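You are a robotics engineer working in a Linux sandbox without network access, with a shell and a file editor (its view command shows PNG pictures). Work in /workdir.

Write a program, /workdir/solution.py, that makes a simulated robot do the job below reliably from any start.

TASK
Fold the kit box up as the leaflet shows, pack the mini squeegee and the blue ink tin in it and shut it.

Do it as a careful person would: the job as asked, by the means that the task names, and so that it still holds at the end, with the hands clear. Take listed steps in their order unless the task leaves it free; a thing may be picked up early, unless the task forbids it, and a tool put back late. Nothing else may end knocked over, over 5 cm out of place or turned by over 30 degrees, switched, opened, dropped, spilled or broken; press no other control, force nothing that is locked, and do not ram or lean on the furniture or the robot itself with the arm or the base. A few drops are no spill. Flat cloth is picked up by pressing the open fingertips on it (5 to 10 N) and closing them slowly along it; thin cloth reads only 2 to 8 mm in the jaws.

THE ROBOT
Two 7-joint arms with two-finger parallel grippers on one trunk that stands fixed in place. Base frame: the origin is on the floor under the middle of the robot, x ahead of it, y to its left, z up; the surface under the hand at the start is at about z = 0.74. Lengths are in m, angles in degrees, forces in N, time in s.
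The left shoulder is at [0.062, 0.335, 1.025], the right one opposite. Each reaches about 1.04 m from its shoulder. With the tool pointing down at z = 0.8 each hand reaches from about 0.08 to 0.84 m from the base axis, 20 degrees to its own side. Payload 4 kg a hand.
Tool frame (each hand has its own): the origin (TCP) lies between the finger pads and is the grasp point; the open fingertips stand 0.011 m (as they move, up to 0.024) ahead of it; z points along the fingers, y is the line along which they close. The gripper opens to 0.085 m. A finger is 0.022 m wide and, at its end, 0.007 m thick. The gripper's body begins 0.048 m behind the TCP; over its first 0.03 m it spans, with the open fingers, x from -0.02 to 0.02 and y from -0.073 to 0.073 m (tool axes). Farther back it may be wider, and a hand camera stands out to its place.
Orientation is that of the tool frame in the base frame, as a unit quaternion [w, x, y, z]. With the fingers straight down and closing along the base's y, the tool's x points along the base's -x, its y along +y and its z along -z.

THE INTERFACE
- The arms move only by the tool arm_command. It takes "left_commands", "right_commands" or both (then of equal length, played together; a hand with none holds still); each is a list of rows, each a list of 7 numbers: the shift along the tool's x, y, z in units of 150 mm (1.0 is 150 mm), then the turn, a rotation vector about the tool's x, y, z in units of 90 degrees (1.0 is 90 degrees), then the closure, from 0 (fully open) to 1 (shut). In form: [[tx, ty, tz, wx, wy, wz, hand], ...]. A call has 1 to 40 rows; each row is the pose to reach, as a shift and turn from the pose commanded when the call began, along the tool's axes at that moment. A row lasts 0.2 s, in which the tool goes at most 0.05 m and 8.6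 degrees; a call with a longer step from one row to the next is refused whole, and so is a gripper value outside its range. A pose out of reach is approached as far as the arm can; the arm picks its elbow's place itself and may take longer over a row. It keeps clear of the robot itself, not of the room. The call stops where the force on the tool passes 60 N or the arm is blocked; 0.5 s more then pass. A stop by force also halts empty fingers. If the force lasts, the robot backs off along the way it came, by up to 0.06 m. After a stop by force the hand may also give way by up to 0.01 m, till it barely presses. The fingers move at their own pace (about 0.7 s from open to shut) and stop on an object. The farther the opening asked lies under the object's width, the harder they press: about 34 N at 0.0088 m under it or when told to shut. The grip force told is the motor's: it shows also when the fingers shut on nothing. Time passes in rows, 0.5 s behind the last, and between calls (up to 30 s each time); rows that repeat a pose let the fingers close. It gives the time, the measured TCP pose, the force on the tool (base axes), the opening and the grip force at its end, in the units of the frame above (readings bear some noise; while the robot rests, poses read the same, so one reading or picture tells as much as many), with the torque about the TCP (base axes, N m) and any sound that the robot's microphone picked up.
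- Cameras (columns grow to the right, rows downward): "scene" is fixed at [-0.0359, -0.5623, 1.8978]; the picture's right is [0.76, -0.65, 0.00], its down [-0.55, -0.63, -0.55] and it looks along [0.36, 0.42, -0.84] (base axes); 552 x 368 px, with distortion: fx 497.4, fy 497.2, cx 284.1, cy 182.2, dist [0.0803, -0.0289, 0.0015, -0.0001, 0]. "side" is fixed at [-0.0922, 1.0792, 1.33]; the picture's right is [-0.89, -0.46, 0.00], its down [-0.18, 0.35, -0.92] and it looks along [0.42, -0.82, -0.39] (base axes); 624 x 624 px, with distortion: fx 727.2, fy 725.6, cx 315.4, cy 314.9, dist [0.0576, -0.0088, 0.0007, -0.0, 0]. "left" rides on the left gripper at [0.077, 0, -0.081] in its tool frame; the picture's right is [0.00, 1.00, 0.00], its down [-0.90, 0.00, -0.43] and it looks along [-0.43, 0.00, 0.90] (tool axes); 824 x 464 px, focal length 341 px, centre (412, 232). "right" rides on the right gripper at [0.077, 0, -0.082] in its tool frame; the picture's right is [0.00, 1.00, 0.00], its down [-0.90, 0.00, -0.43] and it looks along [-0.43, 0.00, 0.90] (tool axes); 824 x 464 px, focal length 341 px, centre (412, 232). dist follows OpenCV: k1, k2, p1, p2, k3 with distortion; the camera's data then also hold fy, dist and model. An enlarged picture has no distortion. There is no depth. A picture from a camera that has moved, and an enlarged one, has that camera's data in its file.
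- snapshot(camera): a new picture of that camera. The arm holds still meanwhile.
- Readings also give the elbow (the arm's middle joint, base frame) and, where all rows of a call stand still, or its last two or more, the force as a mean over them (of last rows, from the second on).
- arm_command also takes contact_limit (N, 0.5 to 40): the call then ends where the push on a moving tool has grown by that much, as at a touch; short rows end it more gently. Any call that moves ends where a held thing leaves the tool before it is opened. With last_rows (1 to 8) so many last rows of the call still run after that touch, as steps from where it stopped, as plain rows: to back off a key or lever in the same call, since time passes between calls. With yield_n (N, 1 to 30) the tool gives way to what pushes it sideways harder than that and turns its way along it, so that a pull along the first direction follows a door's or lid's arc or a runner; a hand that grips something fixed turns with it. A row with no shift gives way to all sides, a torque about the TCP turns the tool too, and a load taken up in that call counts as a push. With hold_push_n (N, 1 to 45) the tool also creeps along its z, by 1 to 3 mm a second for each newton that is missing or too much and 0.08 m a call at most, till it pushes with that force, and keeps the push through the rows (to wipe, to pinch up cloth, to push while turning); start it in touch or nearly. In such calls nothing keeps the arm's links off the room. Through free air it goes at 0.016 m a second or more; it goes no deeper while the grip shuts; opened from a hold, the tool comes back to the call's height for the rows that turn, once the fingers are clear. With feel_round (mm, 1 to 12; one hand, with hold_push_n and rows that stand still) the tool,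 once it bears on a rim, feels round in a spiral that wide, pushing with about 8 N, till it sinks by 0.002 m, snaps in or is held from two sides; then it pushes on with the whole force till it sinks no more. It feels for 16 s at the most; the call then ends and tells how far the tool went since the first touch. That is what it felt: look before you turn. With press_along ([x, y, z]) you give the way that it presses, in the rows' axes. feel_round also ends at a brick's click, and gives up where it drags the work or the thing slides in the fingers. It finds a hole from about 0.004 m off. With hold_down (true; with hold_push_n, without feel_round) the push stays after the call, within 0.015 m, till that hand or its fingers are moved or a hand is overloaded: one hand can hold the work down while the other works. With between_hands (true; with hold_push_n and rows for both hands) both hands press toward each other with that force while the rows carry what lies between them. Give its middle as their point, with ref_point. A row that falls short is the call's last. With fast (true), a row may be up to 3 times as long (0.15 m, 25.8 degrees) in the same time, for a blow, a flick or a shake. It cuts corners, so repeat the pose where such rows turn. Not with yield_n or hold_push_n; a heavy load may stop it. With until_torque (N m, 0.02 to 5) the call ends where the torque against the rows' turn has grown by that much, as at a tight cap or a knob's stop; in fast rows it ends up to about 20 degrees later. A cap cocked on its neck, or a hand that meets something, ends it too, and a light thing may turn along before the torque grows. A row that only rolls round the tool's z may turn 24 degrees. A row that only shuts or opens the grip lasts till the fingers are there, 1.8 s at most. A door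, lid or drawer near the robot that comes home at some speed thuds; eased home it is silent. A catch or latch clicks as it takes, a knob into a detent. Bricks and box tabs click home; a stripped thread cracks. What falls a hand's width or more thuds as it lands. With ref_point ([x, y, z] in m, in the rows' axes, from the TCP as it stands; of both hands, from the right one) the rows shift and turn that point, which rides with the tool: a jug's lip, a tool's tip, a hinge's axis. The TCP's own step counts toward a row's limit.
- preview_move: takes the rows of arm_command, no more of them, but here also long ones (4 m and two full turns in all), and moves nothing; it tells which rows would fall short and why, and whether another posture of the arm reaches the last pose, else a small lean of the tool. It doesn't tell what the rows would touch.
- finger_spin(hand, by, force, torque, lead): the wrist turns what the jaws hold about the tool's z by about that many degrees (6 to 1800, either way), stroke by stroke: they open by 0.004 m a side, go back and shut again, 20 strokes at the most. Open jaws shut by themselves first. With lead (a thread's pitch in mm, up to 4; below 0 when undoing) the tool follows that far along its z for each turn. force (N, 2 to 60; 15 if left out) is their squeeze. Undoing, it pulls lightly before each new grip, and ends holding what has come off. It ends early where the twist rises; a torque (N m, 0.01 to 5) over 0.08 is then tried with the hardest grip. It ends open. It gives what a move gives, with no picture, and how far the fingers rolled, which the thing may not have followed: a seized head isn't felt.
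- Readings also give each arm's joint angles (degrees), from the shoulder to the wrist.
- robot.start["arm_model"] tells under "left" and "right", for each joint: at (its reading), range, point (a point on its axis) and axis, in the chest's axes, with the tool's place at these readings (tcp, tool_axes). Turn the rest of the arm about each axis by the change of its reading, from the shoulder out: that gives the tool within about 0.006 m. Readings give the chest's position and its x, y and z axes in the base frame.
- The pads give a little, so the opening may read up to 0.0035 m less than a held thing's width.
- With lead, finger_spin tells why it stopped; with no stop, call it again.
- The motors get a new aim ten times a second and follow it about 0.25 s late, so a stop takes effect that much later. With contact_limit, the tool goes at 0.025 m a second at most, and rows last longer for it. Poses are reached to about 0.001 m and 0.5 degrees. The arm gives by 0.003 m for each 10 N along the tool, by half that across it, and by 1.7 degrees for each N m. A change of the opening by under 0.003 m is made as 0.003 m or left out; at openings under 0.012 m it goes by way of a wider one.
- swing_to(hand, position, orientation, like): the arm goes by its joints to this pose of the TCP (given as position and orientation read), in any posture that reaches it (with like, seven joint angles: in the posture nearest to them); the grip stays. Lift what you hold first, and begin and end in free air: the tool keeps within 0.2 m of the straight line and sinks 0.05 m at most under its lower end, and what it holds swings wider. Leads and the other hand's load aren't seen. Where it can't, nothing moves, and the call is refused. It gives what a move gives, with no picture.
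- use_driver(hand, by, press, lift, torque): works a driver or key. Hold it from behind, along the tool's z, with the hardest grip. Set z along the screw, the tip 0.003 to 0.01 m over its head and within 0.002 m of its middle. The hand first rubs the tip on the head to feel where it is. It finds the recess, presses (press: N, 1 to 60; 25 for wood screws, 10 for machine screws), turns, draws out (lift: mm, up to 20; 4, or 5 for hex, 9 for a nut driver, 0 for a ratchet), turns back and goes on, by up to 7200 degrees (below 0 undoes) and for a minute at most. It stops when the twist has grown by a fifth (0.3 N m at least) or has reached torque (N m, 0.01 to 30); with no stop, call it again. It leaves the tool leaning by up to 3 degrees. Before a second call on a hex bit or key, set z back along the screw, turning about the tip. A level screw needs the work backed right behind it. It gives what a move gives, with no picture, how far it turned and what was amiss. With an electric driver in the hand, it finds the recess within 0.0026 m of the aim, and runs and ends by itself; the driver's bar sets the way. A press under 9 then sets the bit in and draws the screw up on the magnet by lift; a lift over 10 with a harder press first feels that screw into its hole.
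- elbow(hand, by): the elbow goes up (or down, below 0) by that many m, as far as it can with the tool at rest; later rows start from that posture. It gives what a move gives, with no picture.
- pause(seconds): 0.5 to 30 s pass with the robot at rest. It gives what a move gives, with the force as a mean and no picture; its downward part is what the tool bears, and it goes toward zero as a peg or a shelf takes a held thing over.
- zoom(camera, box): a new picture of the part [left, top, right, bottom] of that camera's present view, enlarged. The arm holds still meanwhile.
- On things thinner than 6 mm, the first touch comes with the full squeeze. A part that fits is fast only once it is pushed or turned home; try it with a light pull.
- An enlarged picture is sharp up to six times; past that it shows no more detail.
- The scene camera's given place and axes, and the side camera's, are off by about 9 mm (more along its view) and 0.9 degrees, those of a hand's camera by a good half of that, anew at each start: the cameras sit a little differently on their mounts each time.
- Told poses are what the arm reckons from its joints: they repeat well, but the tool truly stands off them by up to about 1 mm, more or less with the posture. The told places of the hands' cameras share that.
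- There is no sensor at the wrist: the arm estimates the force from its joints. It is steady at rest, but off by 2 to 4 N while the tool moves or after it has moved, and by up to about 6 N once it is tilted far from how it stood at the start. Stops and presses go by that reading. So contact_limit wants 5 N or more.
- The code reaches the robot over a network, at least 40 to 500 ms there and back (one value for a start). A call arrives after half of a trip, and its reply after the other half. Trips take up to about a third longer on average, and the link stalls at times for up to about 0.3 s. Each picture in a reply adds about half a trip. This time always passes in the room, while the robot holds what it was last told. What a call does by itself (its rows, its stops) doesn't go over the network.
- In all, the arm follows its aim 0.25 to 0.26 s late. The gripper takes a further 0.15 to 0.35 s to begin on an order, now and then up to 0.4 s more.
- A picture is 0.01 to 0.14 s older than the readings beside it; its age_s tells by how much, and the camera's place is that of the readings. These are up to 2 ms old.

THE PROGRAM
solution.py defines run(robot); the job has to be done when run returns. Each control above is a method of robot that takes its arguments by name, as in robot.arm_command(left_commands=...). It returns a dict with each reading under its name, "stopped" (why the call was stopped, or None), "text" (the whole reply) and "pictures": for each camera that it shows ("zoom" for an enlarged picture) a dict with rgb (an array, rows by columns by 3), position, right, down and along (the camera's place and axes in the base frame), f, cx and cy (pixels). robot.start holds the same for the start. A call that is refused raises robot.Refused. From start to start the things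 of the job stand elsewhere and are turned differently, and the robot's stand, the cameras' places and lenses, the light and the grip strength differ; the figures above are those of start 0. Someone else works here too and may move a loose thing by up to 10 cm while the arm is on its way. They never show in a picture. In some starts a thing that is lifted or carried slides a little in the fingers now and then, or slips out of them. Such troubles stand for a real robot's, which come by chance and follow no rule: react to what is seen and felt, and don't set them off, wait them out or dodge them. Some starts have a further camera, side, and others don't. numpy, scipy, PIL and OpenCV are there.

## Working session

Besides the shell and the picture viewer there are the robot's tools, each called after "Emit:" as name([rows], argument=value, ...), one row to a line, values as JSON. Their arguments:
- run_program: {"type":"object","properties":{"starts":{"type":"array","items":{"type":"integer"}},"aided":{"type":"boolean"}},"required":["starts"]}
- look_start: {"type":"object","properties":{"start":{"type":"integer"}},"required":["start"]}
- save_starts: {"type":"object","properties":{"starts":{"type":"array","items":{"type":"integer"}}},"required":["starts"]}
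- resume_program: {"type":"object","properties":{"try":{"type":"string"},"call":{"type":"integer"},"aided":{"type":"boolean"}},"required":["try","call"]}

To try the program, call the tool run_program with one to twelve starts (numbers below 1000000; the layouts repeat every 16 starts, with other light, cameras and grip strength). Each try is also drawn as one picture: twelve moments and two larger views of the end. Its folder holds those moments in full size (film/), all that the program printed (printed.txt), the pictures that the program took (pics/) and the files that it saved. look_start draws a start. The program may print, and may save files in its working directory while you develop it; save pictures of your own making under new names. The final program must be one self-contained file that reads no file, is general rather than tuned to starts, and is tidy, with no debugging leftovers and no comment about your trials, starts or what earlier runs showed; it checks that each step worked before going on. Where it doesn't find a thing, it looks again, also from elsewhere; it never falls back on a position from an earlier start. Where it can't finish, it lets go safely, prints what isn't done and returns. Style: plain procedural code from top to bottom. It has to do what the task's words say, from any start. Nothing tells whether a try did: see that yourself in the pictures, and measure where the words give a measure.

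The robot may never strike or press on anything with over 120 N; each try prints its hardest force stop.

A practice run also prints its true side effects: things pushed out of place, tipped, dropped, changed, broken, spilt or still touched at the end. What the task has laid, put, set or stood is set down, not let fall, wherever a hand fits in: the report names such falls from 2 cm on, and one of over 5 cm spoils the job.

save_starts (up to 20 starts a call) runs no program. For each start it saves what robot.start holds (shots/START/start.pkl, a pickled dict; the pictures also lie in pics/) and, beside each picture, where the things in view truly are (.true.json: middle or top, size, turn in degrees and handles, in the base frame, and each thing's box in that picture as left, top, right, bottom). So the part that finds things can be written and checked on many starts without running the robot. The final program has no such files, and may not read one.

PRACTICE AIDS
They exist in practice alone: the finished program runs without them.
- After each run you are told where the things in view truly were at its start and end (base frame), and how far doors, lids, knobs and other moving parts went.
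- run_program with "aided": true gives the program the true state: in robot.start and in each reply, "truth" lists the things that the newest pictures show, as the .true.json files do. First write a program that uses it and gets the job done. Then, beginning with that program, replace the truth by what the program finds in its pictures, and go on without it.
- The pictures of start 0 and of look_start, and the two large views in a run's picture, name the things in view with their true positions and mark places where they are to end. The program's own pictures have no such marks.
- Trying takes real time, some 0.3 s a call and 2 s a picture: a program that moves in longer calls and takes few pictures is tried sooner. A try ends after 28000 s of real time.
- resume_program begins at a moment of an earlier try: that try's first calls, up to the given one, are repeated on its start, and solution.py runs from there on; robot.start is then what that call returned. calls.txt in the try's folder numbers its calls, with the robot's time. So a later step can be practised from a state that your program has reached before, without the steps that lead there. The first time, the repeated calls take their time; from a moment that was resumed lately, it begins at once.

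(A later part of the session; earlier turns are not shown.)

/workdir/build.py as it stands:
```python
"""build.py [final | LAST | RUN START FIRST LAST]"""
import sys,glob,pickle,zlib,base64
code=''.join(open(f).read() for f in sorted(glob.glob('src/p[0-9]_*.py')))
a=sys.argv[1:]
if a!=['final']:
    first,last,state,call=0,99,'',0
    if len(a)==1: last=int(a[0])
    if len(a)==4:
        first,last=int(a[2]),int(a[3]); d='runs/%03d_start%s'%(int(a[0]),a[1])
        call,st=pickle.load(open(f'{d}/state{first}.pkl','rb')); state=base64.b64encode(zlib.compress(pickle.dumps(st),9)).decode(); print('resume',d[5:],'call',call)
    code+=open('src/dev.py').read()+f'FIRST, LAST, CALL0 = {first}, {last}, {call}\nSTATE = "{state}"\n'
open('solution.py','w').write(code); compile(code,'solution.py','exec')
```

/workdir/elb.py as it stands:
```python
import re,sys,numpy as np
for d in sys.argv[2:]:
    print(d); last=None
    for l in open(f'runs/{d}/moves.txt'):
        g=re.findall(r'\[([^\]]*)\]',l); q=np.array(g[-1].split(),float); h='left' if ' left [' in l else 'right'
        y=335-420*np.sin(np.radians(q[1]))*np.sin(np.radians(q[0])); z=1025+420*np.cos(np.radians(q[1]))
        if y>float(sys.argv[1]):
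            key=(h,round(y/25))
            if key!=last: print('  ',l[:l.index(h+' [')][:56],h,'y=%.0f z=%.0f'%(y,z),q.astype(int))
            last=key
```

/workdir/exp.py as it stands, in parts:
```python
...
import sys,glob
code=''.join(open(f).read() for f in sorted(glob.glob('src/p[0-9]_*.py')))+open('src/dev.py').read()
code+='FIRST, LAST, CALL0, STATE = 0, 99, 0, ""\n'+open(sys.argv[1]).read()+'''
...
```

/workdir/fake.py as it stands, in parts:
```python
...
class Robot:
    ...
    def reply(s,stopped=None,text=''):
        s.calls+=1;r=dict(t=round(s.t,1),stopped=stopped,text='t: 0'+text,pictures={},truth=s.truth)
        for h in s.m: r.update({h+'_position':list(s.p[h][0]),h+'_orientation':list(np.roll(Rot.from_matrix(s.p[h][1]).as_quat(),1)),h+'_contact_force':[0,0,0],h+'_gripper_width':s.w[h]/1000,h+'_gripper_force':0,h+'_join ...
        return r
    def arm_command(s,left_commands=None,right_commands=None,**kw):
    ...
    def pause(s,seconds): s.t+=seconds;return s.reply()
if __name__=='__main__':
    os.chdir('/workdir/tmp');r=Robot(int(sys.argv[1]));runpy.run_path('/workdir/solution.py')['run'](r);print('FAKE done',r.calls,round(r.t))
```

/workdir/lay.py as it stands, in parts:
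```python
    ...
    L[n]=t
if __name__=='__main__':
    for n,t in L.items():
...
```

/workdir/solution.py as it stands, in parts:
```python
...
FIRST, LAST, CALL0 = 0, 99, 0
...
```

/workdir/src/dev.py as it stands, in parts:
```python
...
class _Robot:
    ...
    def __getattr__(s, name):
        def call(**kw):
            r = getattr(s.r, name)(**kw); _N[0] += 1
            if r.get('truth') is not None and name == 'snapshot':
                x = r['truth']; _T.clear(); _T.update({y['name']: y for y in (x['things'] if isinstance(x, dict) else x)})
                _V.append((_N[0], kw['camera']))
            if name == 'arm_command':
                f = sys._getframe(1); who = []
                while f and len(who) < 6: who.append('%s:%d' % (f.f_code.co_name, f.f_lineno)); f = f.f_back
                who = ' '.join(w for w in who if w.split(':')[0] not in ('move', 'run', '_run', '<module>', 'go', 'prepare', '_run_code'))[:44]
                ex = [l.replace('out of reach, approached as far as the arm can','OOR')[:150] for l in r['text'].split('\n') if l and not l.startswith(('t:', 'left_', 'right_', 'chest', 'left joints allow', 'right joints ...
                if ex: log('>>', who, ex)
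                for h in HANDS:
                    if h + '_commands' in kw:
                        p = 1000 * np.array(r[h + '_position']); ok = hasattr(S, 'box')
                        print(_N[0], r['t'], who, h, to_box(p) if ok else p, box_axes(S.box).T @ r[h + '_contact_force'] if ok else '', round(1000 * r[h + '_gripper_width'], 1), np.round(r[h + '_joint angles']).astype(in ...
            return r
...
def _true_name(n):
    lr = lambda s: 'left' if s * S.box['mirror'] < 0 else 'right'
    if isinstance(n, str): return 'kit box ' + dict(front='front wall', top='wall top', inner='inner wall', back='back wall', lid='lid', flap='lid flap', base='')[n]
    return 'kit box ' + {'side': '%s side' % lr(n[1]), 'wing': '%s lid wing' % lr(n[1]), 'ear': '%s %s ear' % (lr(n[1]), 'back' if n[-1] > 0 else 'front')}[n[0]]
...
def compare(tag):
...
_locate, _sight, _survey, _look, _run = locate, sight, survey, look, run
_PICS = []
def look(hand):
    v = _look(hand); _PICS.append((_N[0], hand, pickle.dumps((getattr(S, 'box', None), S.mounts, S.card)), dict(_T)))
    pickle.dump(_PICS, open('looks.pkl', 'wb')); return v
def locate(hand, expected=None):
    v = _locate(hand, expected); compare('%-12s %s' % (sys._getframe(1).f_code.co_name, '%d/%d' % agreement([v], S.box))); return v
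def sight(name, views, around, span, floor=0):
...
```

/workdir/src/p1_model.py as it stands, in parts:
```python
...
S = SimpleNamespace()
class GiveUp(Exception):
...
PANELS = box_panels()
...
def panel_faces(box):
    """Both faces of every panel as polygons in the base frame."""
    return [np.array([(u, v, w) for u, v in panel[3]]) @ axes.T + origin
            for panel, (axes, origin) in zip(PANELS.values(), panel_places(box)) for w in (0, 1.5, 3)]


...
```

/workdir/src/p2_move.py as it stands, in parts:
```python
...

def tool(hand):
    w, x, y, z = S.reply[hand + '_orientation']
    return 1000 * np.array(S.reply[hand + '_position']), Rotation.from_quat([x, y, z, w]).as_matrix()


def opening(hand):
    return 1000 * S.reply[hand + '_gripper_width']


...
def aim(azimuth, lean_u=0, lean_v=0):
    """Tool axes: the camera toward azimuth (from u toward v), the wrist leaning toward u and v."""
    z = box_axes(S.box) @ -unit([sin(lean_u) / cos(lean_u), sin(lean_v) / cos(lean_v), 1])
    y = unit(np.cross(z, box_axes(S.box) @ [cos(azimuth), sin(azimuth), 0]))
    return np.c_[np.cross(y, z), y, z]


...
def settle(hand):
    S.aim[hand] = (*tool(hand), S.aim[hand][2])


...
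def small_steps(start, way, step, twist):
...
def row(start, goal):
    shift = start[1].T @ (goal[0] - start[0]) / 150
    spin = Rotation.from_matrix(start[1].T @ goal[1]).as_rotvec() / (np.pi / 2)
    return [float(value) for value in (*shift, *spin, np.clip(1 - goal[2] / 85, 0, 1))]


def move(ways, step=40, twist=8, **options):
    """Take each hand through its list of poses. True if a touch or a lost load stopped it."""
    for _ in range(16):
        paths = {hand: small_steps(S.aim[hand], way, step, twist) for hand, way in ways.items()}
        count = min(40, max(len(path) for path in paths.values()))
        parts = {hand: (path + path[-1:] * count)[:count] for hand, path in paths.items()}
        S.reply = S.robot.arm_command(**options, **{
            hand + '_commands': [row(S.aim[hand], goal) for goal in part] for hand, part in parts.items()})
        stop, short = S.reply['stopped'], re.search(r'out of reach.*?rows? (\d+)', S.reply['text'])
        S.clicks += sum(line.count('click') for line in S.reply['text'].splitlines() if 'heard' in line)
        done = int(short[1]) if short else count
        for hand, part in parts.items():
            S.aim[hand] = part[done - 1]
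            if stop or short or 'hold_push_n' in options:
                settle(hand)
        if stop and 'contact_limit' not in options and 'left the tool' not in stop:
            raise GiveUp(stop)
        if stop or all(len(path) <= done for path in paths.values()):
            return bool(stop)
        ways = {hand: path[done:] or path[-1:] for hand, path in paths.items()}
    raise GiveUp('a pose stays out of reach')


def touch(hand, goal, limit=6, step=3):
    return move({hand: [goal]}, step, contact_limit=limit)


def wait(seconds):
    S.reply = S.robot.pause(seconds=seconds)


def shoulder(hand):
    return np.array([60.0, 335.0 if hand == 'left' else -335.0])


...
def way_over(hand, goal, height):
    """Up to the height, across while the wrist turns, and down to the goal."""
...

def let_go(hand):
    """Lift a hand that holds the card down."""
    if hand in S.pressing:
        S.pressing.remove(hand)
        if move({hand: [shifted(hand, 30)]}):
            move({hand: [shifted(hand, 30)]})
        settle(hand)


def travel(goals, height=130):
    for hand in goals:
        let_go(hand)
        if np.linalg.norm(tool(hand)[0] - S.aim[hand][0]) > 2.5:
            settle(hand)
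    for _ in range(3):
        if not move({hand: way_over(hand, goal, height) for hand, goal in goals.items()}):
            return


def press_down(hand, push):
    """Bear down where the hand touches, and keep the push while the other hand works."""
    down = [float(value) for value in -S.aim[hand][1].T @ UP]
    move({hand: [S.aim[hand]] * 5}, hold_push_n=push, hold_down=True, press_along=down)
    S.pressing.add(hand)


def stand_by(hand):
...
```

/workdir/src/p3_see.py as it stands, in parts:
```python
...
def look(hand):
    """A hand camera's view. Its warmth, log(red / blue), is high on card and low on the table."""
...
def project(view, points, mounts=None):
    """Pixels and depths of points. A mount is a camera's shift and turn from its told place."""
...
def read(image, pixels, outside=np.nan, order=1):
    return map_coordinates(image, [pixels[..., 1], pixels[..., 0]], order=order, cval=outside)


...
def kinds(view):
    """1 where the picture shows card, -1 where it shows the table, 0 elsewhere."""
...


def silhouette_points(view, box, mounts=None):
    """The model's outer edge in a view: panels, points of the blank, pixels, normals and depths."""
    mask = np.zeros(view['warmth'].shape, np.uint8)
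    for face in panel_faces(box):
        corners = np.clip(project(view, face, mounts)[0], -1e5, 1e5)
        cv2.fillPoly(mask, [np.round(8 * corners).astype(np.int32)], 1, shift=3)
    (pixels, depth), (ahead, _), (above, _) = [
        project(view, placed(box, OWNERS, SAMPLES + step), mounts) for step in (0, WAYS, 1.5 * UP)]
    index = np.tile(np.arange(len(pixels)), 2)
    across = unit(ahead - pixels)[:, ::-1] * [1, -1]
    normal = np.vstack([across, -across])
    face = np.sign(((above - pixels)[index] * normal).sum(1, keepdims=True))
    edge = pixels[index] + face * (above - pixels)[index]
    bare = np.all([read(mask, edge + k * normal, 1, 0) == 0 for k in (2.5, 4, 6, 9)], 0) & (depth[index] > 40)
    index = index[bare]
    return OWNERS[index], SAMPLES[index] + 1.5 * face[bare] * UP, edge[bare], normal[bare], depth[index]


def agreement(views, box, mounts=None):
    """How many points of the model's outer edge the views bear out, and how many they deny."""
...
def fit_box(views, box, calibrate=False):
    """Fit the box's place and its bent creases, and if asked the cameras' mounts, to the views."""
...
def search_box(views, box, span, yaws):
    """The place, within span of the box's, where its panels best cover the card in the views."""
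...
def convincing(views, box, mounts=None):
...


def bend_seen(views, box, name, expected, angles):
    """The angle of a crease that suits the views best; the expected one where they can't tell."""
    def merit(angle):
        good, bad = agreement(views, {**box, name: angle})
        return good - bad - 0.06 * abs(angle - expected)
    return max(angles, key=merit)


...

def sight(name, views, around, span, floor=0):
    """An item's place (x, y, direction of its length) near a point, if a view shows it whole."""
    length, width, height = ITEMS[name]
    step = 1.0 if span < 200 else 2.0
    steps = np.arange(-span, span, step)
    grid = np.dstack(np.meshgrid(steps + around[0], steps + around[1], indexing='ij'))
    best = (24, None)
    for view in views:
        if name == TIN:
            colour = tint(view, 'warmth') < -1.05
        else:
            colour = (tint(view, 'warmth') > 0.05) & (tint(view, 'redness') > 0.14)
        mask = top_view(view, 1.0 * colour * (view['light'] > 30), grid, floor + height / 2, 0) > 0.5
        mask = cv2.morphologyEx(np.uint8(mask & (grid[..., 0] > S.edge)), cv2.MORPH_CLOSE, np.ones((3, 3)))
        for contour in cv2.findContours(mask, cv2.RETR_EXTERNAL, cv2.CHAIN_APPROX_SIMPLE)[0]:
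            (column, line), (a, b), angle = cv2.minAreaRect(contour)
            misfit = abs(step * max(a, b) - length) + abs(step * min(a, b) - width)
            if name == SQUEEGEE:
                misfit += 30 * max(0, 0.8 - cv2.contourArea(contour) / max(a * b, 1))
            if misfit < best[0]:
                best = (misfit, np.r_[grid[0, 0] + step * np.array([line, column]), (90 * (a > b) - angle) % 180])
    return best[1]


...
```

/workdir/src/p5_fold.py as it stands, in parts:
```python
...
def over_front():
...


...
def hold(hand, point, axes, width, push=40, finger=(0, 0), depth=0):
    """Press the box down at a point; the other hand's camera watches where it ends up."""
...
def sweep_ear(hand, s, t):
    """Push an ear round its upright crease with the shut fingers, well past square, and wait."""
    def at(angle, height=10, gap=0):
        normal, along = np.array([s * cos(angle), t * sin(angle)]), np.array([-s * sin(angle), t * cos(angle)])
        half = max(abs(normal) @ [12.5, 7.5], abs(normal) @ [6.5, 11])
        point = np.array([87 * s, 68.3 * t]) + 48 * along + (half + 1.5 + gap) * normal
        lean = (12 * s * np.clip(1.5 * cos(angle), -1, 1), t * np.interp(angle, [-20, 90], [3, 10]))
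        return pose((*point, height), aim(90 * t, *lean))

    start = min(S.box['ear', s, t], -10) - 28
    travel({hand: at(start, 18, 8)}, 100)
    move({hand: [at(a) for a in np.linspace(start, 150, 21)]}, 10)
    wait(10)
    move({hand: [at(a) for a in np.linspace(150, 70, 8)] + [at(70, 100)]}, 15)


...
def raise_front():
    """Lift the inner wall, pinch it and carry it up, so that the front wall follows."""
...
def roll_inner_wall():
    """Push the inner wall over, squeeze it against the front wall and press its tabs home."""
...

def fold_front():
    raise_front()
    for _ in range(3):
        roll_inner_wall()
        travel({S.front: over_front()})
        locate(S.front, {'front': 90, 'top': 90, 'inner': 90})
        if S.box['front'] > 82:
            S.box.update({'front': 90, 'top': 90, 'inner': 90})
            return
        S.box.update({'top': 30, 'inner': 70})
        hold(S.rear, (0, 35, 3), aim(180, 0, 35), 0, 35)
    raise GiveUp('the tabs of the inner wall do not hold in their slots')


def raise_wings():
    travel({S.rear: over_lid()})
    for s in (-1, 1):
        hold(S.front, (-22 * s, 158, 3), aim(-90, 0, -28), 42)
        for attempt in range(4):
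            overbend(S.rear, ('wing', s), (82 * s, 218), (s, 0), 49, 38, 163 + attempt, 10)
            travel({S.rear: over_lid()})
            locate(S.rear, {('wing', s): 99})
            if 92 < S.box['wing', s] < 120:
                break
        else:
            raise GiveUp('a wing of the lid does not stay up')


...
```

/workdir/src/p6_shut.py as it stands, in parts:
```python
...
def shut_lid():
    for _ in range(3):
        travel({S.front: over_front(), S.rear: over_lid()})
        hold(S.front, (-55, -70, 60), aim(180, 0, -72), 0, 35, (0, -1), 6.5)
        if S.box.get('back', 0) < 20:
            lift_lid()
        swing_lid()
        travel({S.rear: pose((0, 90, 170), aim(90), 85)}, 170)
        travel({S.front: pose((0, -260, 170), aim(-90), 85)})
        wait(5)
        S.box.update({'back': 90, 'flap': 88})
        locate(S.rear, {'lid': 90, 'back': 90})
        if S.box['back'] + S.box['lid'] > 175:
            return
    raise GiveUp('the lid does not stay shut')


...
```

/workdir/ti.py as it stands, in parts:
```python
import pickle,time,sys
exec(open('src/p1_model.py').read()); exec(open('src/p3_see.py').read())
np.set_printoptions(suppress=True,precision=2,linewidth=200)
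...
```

```bash
cd /workdir && python3 - <<'E'
p='src/p2_move.py'; s=open(p).read()
a=s.index('def move(ways'); b=s.index('def touch(')
s=s[:a]+'''def move(ways, step=40, twist=8, **options):
    """Take each hand through its list of poses. True if a touch or a lost item stopped it.

    A call also ends early where a row falls short or card slips off the fingers; the rest follows.
    """
    for _ in range(16):
        paths = {hand: small_steps(S.aim[hand], way, step, twist) for hand, way in ways.items()}
        count = min(40, max(len(path) for path in paths.values()))
        parts = {hand: (path + path[-1:] * count)[:count] for hand, path in paths.items()}
        S.reply = S.robot.arm_command(**options, **{
            hand + '_commands': [row(S.aim[hand], goal) for goal in part] for hand, part in parts.items()})
        S.clicks += sum(line.count('click') for line in S.reply['text'].splitlines() if 'heard' in line)
        stop = S.reply['stopped']
        early = re.search(r'(?:stopped in|out of reach.*?) rows? (\\d+)', S.reply['text'])
        done = int(early[1]) if early else count
        for hand, part in parts.items():
            S.aim[hand] = part[done - 1]
            if stop or early or 'hold_push_n' in options:
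                settle(hand)
        if stop and 'left the tool' in stop:
            if S.load:
                return True
            done -= 1
        elif stop and 'contact_limit' in options and 'blocked' not in stop:
            return True
        elif stop:
            raise GiveUp(stop)
        if all(len(path) <= done for path in paths.values()):
            return False
        ways = {hand: path[done:] or path[-1:] for hand, path in paths.items()}
    raise GiveUp('a pose stays out of reach')


'''+s[b:]
a=s.index('def let_go('); b=s.index('def press_down(')
s=s[:a]+'''def travel(goals, height=130):
    """Go through free air in stages, raising an elbow that has strayed out toward the room's walls."""
    for hand in goals:
        if hand in S.pressing:
            S.pressing.remove(hand)
            move({hand: [shifted(hand, 30)]})
        if np.linalg.norm(tool(hand)[0] - S.aim[hand][0]) > 2.5:
            settle(hand)
    ways = {hand: way_over(hand, goal, height) for hand, goal in goals.items()}
    for first in range(0, max(len(way) for way in ways.values()), 14):
        move({hand: way[first:first + 14] or way[-1:] for hand, way in ways.items()})
        for hand in goals:
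            if abs(S.reply[hand + '_elbow'][1]) > 0.45:
                S.reply = S.robot.elbow(hand=hand, by=0.3)


'''+s[b:]
open(p,'w').write(s)

p='src/p3_see.py'; s=open(p).read()
s=s.replace('''def silhouette_points(view, box, mounts=None):
    """The model's outer edge in a view: panels, points of the blank, pixels, normals and depths."""
    mask = np.zeros(view['warmth'].shape, np.uint8)
    for face in panel_faces(box):
        corners = np.clip(project(view, face, mounts)[0], -1e5, 1e5)
        cv2.fillPoly(mask, [np.round(8 * corners).astype(np.int32)], 1, shift=3)
''','''def silhouette(view, box, mounts=None):
    mask = np.zeros(view['warmth'].shape, np.uint8)
    for face in panel_faces(box):
        corners = np.clip(project(view, face, mounts)[0], -1e5, 1e5)
        cv2.fillPoly(mask, [np.round(8 * corners).astype(np.int32)], 1, shift=3)
    return mask


def silhouette_points(view, box, mounts=None):
    """The model's outer edge in a view: panels, points of the blank, pixels, normals and depths."""
    mask = silhouette(view, box, mounts)
''')
a=s.index('def bend_seen('); b=s.index('def sight(')
s=s[:a]+'''def bend_seen(view, box, name, expected):
    """The angle of a crease that suits the view best; the expected one where it can't tell."""
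    kind = kinds(view)

    def merit(angle):
        return kind[silhouette(view, {**box, name: angle}) > 0].sum() - 8 * abs(angle - expected)
    return max(range(expected + 20, -50, -4), key=merit)


def locate(hand, expected=None):
    """Look at the box and update its place and the creases in expected, which were just worked."""
    expected = expected or {}
    for _ in range(3):
        view = look(hand)
        start = {**S.box, **expected}
        for search in (False, True):
            box = search_box([view], start, 120, start['yaw'] + np.arange(-30, 31, 5)) if search else start
            for _ in range(2 if expected else 1):
                for name, angle in expected.items():
                    box = {**box, name: bend_seen(view, box, name, angle)}
                box = fit_box([view], box)[0]
            if convincing([view], box):
                S.box = box
                return view
        move({hand: [shifted(hand, 70, 85)]})
    raise GiveUp('the box is not to be seen where it was')


'''+s[b:]
open(p,'w').write(s)

p='src/p4_place.py'; s=open(p).read()
s=s.replace("""            if abs(opening(hand) - width) < 7 and not move({hand: [shifted(hand, lift)]}, 20) \\
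                    and abs(opening(hand) - width) < 7:
                S.load = name
                return
""","""            S.load = name if abs(opening(hand) - width) < 7 else None
            if S.load and not move({hand: [shifted(hand, lift)]}, 20) and abs(opening(hand) - width) < 7:
                return
            S.load = None
""")
open(p,'w').write(s)

p='src/p5_fold.py'; s=open(p).read()
a=s.index('def fold_front('); b=s.index('def raise_wings(')
s=s[:a]+'''def fold_front():
    raise_front()
    for attempt in range(4):
        S.clicks = 0
        roll_inner_wall()
        travel({S.front: over_front()})
        S.box.update({'top': 90, 'inner': 90})
        locate(S.front, {'front': 90})
        if S.clicks:
            S.box['front'] = 90
            return
        hold(S.rear, (0, 35, 3), aim(180, 0, 35), 0, 35)
    raise GiveUp('the tabs of the inner wall do not click into their slots')


'''+s[b:]
open(p,'w').write(s)
p='src/p6_shut.py'; s=open(p).read()
s=s.replace("hold(S.front, (-55, -70, 60), aim(180, 0, -72)","hold(S.front, (58, -70, 60), aim(0, 0, -72)")
open(p,'w').write(s)
p='src/dev.py'; s=open(p).read()
s=s.replace("""    v = _locate(hand, expected); compare(""","""    _EXP[0] = expected; v = _locate(hand, expected); _EXP[0] = None; compare(""").replace("_PICS = []","_PICS = []; _EXP = [None]").replace("S.mounts, S.card)), dict(_T)))","S.mounts, S.card)), dict(_T), _EXP[0]))")
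s=s.replace("            if name == 'arm_command':","            if name == 'elbow': print(_N[0], r['t'], 'elbow', kw['hand'], '[0]', np.round(r[kw['hand'] + '_joint angles']).astype(int), file=_CALLS, flush=True)\n            if name == 'arm_command':")
open(p,'w').write(s)
E
ls runs/036_start4/pics | head -8; cat > tl.py <<'E'
"""offline locate test: tl.py RUN [calls]"""
import glob,sys,pickle,json,time,os
from PIL import Image
os.chdir('/workdir/tmp')
exec(''.join(open(f).read() for f in sorted(glob.glob('../src/p[0-9]_*.py')))+open('../src/dev.py').read()+'FIRST,LAST=0,9')
def log(*a): print(*a)
def picture(d,k,hand):
    f=sorted(g for g in glob.glob(f'../runs/{d}/pics/*.png') if not os.path.basename(g).startswith('000'))[k]; assert hand in f
    p=json.load(open(f[:-4]+'.json')); p['rgb']=np.array(Image.open(f).convert('RGB')); return p
class R:
    def snapshot(s,camera): return dict(pictures={camera:s.p})
S.robot=R()
def move(*a,**k): print('   (not convinced)')
def shifted(*a): pass
def setup(d,call):
    L=pickle.load(open(f'../runs/{d}/looks.pkl','rb')); k=[x[0] for x in L].index(call); x=L[k]
    S.box,S.mounts,S.card=pickle.loads(x[2]); _T.clear(); _T.update(x[3]); _SEEN.clear(); S.robot.p=picture(d,k,x[1]); return x
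def test(d,call,exp=None):
    x=setup(d,call); exp=exp or (x[4] if len(x)>4 else None); t=time.time()
    try: v=_locate(x[1],exp)
    except GiveUp as e: print(call,e); return
    for n in PANELS:
        if n not in (exp or {}): _SEEN[n]=(S.box.get(n,0),_T.get(_true_name(n),{}).get('now') or 0)
    compare('%s %d %.1fs %d/%d'%(d,call,time.time()-t,*agreement([v],S.box))); return v
def draw(v,f='a.png'):
    im=S.robot.p['rgb'].copy()
    for face in panel_faces(S.box)[1::3]: cv2.polylines(im,[np.round(np.clip(project(v,face)[0],-1e4,1e4)).astype(np.int32)],True,(255,0,0),1)
    k=kinds(v); Image.fromarray(np.hstack([im,np.dstack([np.uint8(127+127*k)]*3)])).save(f)
if __name__=='__main__' and len(sys.argv)>1:
    d=sys.argv[1]
    for x in pickle.load(open(f'../runs/{d}/looks.pkl','rb')):
        if (len(sys.argv)==2 and x[4]) or str(x[0]) in sys.argv[2:]: v=test(d,x[0])
    if len(sys.argv)>2: draw(v or look(x[1]))
E
cat > tmp/t1.py <<'E'
__name__='x'; exec(open('/workdir/tl.py').read())
sd=lambda s:{('side', s): 89, ('ear', s, 1): -16, ('ear', s, -1): -16}
er=lambda t:{('ear',s,t):86 for s in (1,-1)}
fr={'front': 48, 'top': 8, 'inner': 20}
for d,L in (('036_start4',((90,sd(-1)),(110,sd(1)),(120,er(1)),(126,er(1)),(152,er(-1)),(171,fr),(194,{'front':90,'top':90,'inner':90}),(211,{('wing',-1):99}),(229,{('wing',1):99}),(247,{'flap':58}),(251,{'front':90,'top':90,'inner':90}))),
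            ('036_start6',((90,sd(-1)),(110,sd(1)),(120,er(1)),(140,er(-1)),(159,fr),(182,{'front':90,'top':90,'inner':90})))):
    for c,e in L: v=test(d,c,e)
draw(v)
E
python3 tmp/t1.py
```

```text
000_left.json
000_left.png
000_right.json
000_right.png
000_scene.json
000_scene.png
000_side.json
000_side.png
036_start4 90 0.4s 123/0 (474.9 9.6 0.7) err 0.4 0.4 0.2 s-=95/94 e--=-16/-39 e-+=-39/-39
036_start4 110 0.4s 136/1 (474.5 10.7 1.0) err 0.7 0.6 0.2 s+=95/95 e+-=-16/-40 e++=-40/-40
036_start4 120 0.5s 116/0 (474.7 11.1 1.0) err 0.6 0.5 0.1 e-+=86/86 e++=85/87
036_start4 126 0.5s 118/1 (474.8 11.4 1.0) err 0.2 0.3 0.0 e-+=85/86 e++=85/87
036_start4 152 0.5s 94/0 (477.1 10.2 0.5) err 1.3 0.9 -0.3 e--=86/87 e+-=86/88
036_start4 171 0.6s 99/6 (477.4 10.7 0.9) err 1.0 1.5 0.4 front=47/46 top=9/10 inner=20/15
036_start4 194 0.7s 75/0 (493.8 10.6 1.2) err -0.2 1.0 -0.2 front=92/90 top=90/70 inner=90/109
036_start4 211 0.5s 93/0 (496.5 14.1 0.7) err 0.2 0.4 0.0 w-=99/98
036_start4 229 0.5s 88/0 (495.0 14.5 0.7) err -0.8 0.9 -0.1 w+=99/99
036_start4 247 0.6s 139/0 (496.9 16.8 0.9) err 0.8 3.1 0.0 flap=62/58
036_start4 251 0.9s 42/5 (498.1 13.4 0.5) err 2.3 -0.2 -0.3 front=52/51 top=85/52 inner=106/64
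036_start6 90 0.4s 109/4 (449.8 4.1 -0.3) err -0.6 -0.2 0.1 s-=93/92 e--=-16/-30 e-+=-30/-30
036_start6 110 0.5s 132/4 (449.3 2.9 -0.8) err 0.1 0.2 -0.1 s+=96/95 e+-=-16/-42 e++=-41/-42
036_start6 120 0.6s 126/0 (450.0 2.2 -0.8) err -0.2 0.2 0.1 e-+=86/88 e++=86/86
036_start6 140 0.5s 101/0 (450.2 2.9 -0.6) err -0.4 -1.5 -0.1 e--=85/87 e+-=86/87
036_start6 159 0.7s 181/0 (452.0 5.1 -0.5) err 0.6 -0.2 0.0 front=48/48 top=20/8 inner=7/19
036_start6 182 0.9s 102/0 (452.2 4.7 -0.6) err -0.7 -0.7 0.1 front=86/90 top=90/91 inner=90/89
```

```bash
cd /workdir && python3 - <<'E'
p='src/p2_move.py'; s=open(p).read()
s=s.replace('''def tool(hand):''','''def note(reply):
    S.reply = reply
    S.clicks += sum(line.count('click') for line in reply['text'].splitlines() if 'heard' in line)


def tool(hand):''')
s=s.replace("""        S.reply = S.robot.arm_command(**options, **{
            hand + '_commands': [row(S.aim[hand], goal) for goal in part] for hand, part in parts.items()})
        S.clicks += sum(line.count('click') for line in S.reply['text'].splitlines() if 'heard' in line)
""","""        note(S.robot.arm_command(**options, **{
            hand + '_commands': [row(S.aim[hand], goal) for goal in part] for hand, part in parts.items()}))
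""")
s=s.replace("S.reply = S.robot.pause(seconds=seconds)","note(S.robot.pause(seconds=seconds))").replace("S.reply = S.robot.elbow(hand=hand, by=0.3)","note(S.robot.elbow(hand=hand, by=0.3))")
open(p,'w').write(s)
p='src/p5_fold.py'; s=open(p).read()
s=s.replace("('ear', s, 1): -16, ('ear', s, -1): -16","('ear', s, 1): -38, ('ear', s, -1): -38")
s=s.replace("start = min(S.box['ear', s, t], -10) - 28","start = min(S.box['ear', s, t], -10) - 24")
open(p,'w').write(s)
E
cat > show.sh <<'E'
#!/bin/bash
# show.sh RUN : short logs
for d in runs/$1_start*; do echo "== $d: $(tail -2 $d/printed.txt | cut -c1-150)"; cut -c1-200 $d/log.txt | sed 's/(1 is at the shoulder)//' | awk '/OOR/{n++; if(n>4) next} {print}' | grep -v " hold  \|STEP\|${2:-zzzz}"; python3 elb.py 520 ${d#runs/} | tail -n +2; done
E
chmod +x show.sh; python3 build.py 99
```

```text
(no output)
```

Emit:
run_program(starts=[4,1,15], aided=true)

```text
start 4: the program ran to its end; ended at 793 s after 333 calls; force stops 0; side effects: none; picture: runs/037_start4/film.png
truly, at the start (base frame, m): kit box middle [0.39, 0.287, 0.741], turned 28.0 degrees; mini squeegee middle [0.497, 0.011, 0.748], turned 145.0 degrees; kit box inside top [0.389, 0.288, 0.743], turned 28.0 degrees; blue ink tin middle [0.28, -0.041, 0.748], turned 1.0 degrees; kit box right back ear middle [0.447, 0.427, 0.741], turned to 0.0 degrees (shut 90.0, open 0.0); kit box right lid wing middle [0.388, 0.512, 0.741], turned to 0.0 degrees (shut 90.0, open 0.0); kit box right side middle [0.492, 0.341, 0.741], turned to -0.0 degrees (shut 90.0, open 0.0); kit box back wall middle [0.343, 0.376, 0.741], turned to -0.0 degrees (shut 90.0, open 0.0); kit box lid middle [0.298, 0.46, 0.741], turned to -0.0 degrees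 (shut 90.0, open 0.0); kit box lid flap middle [0.256, 0.54, 0.741], turned to 0.0 degrees (shut 90.0, open 0.0); kit box right front ear middle [0.538, 0.255, 0.741], turned to -0.0 degrees (shut 90.0, open 0.0); lid middle [0.83, -0.3, 0.821], turned -85.0 degrees; kit box left lid wing middle [0.205, 0.414, 0.741], turned to 0.0 degrees (shut 90.0, open 0.0); kit box left back ear middle [0.243, 0.319, 0.741], turned to 0.0 degrees (shut 90.0, open 0.0); kit box front wall middle [0.437, 0.198, 0.741], turned to -0.0 degrees (shut 90.0, open 0.0); box leaflet middle [0.786, 0.313, 0.873], turned -84.0 degrees
truly, at the end (base frame, m): kit box middle [0.548, 0.232, 0.741], turned 53.0 degrees; mini squeegee middle [0.53, 0.248, 0.751], turned -128.0 degrees; kit box inside top [0.547, 0.233, 0.743], turned 53.0 degrees; blue ink tin middle [0.561, 0.21, 0.751], turned 81.0 degrees; kit box lid flap middle [0.392, 0.35, 0.902], turned to -23.8 degrees (shut 90.0, open 0.0); kit box right lid wing middle [0.49, 0.375, 0.836], turned to 97.4 degrees (shut 90.0, open 0.0); kit box lid middle [0.428, 0.324, 0.825], turned to 44.4 degrees (shut 90.0, open 0.0); kit box right back ear middle [0.527, 0.32, 0.771], turned to 85.7 degrees (shut 90.0, open 0.0); kit box left lid wing middle [0.394, 0.249, 0.836], turned to 97.2 degrees (shut 90.0, open 0.0); kit box back wall middle [0.47, 0.292, 0.753], turned to 22.4 degrees (shut 90.0, open 0.0); kit box right side middle [0.601, 0.301, 0.771], turned to 89.7 degrees (shut 90.0, open 0.0); kit box left back ear middle [0.458, 0.229, 0.771], turned to 86.3 degrees (shut 90.0, open 0.0); kit box wall top middle [0.603, 0.19, 0.8], turned to 84.7 degrees (shut 90.0, open 0.0); kit box right front ear middle [0.637, 0.236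, 0.771], turned to 89.6 degrees (shut 90.0, open 0.0); kit box inner wall middle [0.6, 0.193, 0.772], turned to 94.6 degrees (shut 90.0, open 0.0); kit box left side middle [0.496, 0.163, 0.771], turned to 89.7 degrees (shut 90.0, open 0.0)
truly, parts that move: kit box right back ear turns from 90 (shut) to 0 (open) degrees: 0 at the start, -72 to 145 on the way, 85.7 at the end; kit box right lid wing turns from 90 (shut) to 0 (open) degrees: 0 at the start, 0 to 166.5 on the way, 97.4 at the end; kit box right side turns from 90 (shut) to 0 (open) degrees: -0 at the start, -0 to 159.1 on the way, 89.7 at the end; kit box back wall turns from 90 (shut) to 0 (open) degrees: -0 at the start, -1.1 to 87.8 on the way, 22.4 at the end; kit box lid turns from 90 (shut) to 0 (open) degrees: -0 at the start, -0.9 to 91.6 on the way, 44.4 at the end; kit box lid flap turns from 90 (shut) to 0 (open) degrees: 0 at the start, -92.6 to 102.3 on the way, -23.8 at the end; kit box right front ear turns from 90 (shut) to 0 (open) degrees: -0 at the start, -72.1 to 148.7 on the way, 89.6 at the end; kit box left lid wing turns from 90 (shut) to 0 (open) degrees: 0 at the start, 0 to 166.2 on the way, 97.2 at the end
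Stopped: the box is not to be seen where it was. Not done: shutting the lid.

start 1: the program ran to its end; ended at 843 s after 365 calls; force stops 0; side effects: none; picture: runs/037_start1/film.png
truly, at the start (base frame, m): kit box middle [0.473, 0.141, 0.741], turned -177.0 degrees; mini squeegee middle [0.422, -0.268, 0.748], turned -22.0 degrees; kit box inside top [0.473, 0.14, 0.743], turned -177.0 degrees; blue ink tin middle [0.354, -0.185, 0.748], turned 89.0 degrees; kit box front wall middle [0.468, 0.242, 0.741], turned to -0.0 degrees (shut 90.0, open 0.0); kit box wall top middle [0.467, 0.274, 0.741], turned to -0.0 degrees (shut 90.0, open 0.0); kit box left front ear middle [0.584, 0.244, 0.741], turned to -0.0 degrees (shut 90.0, open 0.0); kit box inner wall middle [0.465, 0.306, 0.741], turned to -0.0 degrees (shut 90.0, open 0.0); kit box left side middle [0.588, 0.147, 0.741], turned to -0.0 degrees (shut 90.0, open 0.0); kit box right front ear middle [0.353, 0.234, 0.741], turned to -0.0 degrees (shut 90.0, open 0.0); kit box lid flap middle [0.486, -0.145, 0.741], turned to -0.0 degrees (shut 90.0, open 0.0); kit box right side middle [0.357, 0.136, 0.741], turned to -0.0 degrees (shut 90.0, open 0.0); box leaflet middle [0.727, 0.074, 0.873], turned -89.0 degrees; kit box back wall middle [0.477, 0.041, 0.741], turned to -0.0 degrees (shut 90.0, open 0.0); kit box right lid wing middle [0.378, -0.063, 0.741], turned to 0.0 degrees (shut 90.0, open 0.0); kit box left back ear middle [0.593, 0.049, 0.741], turned to 0.0 degrees (shut 90.0, open 0.0)
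truly, at the end (base frame, m): kit box middle [0.499, -0.205, 0.741], turned 129.0 degrees; mini squeegee middle [0.471, -0.239, 0.751], turned -50.0 degrees; kit box inside top [0.498, -0.206, 0.743], turned 129.0 degrees; blue ink tin middle [0.515, -0.196, 0.751], turned 89.0 degrees; kit box left lid wing middle [0.451, -0.346, 0.841], turned to 97.3 degrees (shut 90.0, open 0.0); kit box lid flap middle [0.354, -0.321, 0.909], turned to -31.4 degrees (shut 90.0, open 0.0); kit box lid middle [0.386, -0.296, 0.831], turned to 44.4 degrees (shut 90.0, open 0.0); kit box left back ear middle [0.48, -0.294, 0.771], turned to 85.8 degrees (shut 90.0, open 0.0); kit box left side middle [0.553, -0.273, 0.771], turned to 89.7 degrees (shut 90.0, open 0.0); kit box back wall middle [0.423, -0.266, 0.755], turned to 26.6 degrees (shut 90.0, open 0.0); kit box right lid wing middle [0.351, -0.222, 0.841], turned to 96.4 degrees (shut 90.0, open 0.0); kit box right back ear middle [0.409, -0.204, 0.771], turned to 86.3 degrees (shut 90.0, open 0.0); kit box left front ear middle [0.588, -0.207, 0.771], turned to 89.6 degrees (shut 90.0, open 0.0); kit box wall top middle [0.552, -0.162, 0.799], turned to 93.1 degrees (shut 90.0, open 0.0); lid middle [0.78, -0.5, 0.821], turned -85.0 degrees; kit box inner wall middle [0.549, -0.165, 0.771], turned to 86.2 degrees (shut 90.0, open 0.0)
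truly, parts that move: kit box front wall turns from 90 (shut) to 0 (open) degrees: -0 at the start, -0.1 to 90.4 on the way, 89.5 at the end; kit box wall top turns from 90 (shut) to 0 (open) degrees: -0 at the start, -0.4 to 98 on the way, 93.1 at the end; kit box left front ear turns from 90 (shut) to 0 (open) degrees: -0 at the start, -64.1 to 146.8 on the way, 89.6 at the end; kit box inner wall turns from 90 (shut) to 0 (open) degrees: -0 at the start, -5.3 to 109.3 on the way, 86.2 at the end; kit box left side turns from 90 (shut) to 0 (open) degrees: -0 at the start, -0 to 156.6 on the way, 89.7 at the end; kit box right front ear turns from 90 (shut) to 0 (open) degrees: -0 at the start, -68.8 to 146 on the way, 89.6 at the end; kit box lid flap turns from 90 (shut) to 0 (open) degrees: -0 at the start, -92 to 101.6 on the way, -31.4 at the end; kit box right side turns from 90 (shut) to 0 (open) degrees: -0 at the start, -0 to 158 on the way, 89.8 at the end
Stopped: the box is not to be seen where it was. Not done: shutting the lid.

start 15: the program ran to its end; ended at 986 s after 375 calls; force stops 0; side effects: none; picture: runs/037_start15/film.png
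truly, at the start (base frame, m): kit box middle [0.607, 0.122, 0.741], turned 20.0 degrees; mini squeegee middle [0.403, -0.041, 0.748], turned 41.0 degrees; kit box inside top [0.606, 0.123, 0.743], turned 20.0 degrees; blue ink tin middle [0.539, -0.19, 0.748], turned -159.0 degrees; kit box left back ear middle [0.465, 0.174, 0.741], turned to 0.0 degrees (shut 90.0, open 0.0); kit box left side middle [0.498, 0.082, 0.741], turned to -0.0 degrees (shut 90.0, open 0.0); kit box left lid wing middle [0.442, 0.274, 0.741], turned to 0.0 degrees (shut 90.0, open 0.0); kit box left front ear middle [0.531, -0.009, 0.741], turned to -0.0 degrees (shut 90.0, open 0.0); kit box back wall middle [0.573, 0.216, 0.741], turned to -0.0 degrees (shut 90.0, open 0.0); kit box lid middle [0.54, 0.306, 0.741], turned to 0.0 degrees (shut 90.0, open 0.0); kit box inner wall middle [0.663, -0.034, 0.741], turned to -0.0 degrees (shut 90.0, open 0.0); kit box wall top middle [0.652, -0.004, 0.741], turned to -0.0 degrees (shut 90.0, open 0.0); kit box lid flap middle [0.51, 0.392, 0.741], turned to -0.0 degrees (shut 90.0, open 0.0); kit box front wall middle [0.641, 0.027, 0.741], turned to -0.0 degrees (shut 90.0, open 0.0); kit box right back ear middle [0.683, 0.253, 0.741], turned to 0.0 degrees (shut 90.0, open 0.0); kit box right lid wing middle [0.637, 0.345, 0.741], turned to 0.0 degrees (shut 90.0, open 0.0)
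truly, at the end (base frame, m): kit box middle [0.543, 0.201, 0.741], turned 61.0 degrees; mini squeegee middle [0.532, 0.203, 0.751], turned 60.0 degrees; kit box inside top [0.541, 0.202, 0.743], turned 61.0 degrees; blue ink tin middle [0.572, 0.177, 0.751], turned -20.0 degrees; kit box right lid wing middle [0.457, 0.336, 0.833], turned to 103.3 degrees (shut 90.0, open 0.0); kit box lid flap middle [0.371, 0.295, 0.903], turned to 5.9 degrees (shut 90.0, open 0.0); kit box lid middle [0.405, 0.276, 0.821], turned to 42.5 degrees (shut 90.0, open 0.0); kit box right back ear middle [0.508, 0.285, 0.77], turned to 85.4 degrees (shut 90.0, open 0.0); kit box right side middle [0.584, 0.277, 0.771], turned to 90.9 degrees (shut 90.0, open 0.0); kit box back wall middle [0.456, 0.249, 0.752], turned to 20.2 degrees (shut 90.0, open 0.0); kit box left lid wing middle [0.384, 0.201, 0.833], turned to 103.3 degrees (shut 90.0, open 0.0); kit box left back ear middle [0.454, 0.185, 0.77], turned to 86.7 degrees (shut 90.0, open 0.0); kit box right front ear middle [0.63, 0.218, 0.77], turned to 89.6 degrees (shut 90.0, open 0.0); kit box wall top middle [0.603, 0.169, 0.799], turned to 92.6 degrees (shut 90.0, open 0.0); kit box inner wall middle [0.6, 0.17, 0.771], turned to 86.7 degrees (shut 90.0, open 0.0); kit box front wall middle [0.606, 0.167, 0.771], turned to 89.5 degrees (shut 90.0, open 0.0)
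truly, parts that move: kit box left back ear turns from 90 (shut) to 0 (open) degrees: 0 at the start, -64.2 to 147.9 on the way, 86.7 at the end; kit box left side turns from 90 (shut) to 0 (open) degrees: -0 at the start, -0 to 156.6 on the way, 91.2 at the end; kit box left lid wing turns from 90 (shut) to 0 (open) degrees: 0 at the start, 0 to 172 on the way, 103.3 at the end; kit box left front ear turns from 90 (shut) to 0 (open) degrees: -0 at the start, -64.2 to 147.1 on the way, 89.6 at the end; kit box back wall turns from 90 (shut) to 0 (open) degrees: -0 at the start, -1.4 to 87.8 on the way, 20.2 at the end; kit box lid turns from 90 (shut) to 0 (open) degrees: 0 at the start, -0.5 to 93.2 on the way, 42.5 at the end; kit box inner wall turns from 90 (shut) to 0 (open) degrees: -0 at the start, -3.1 to 100 on the way, 86.7 at the end; kit box wall top turns from 90 (shut) to 0 (open) degrees: -0 at the start, -0.4 to 97.6 on the way, 92.6 at the end
Stopped: a pose stays out of reach. Not done: shutting the lid.
```

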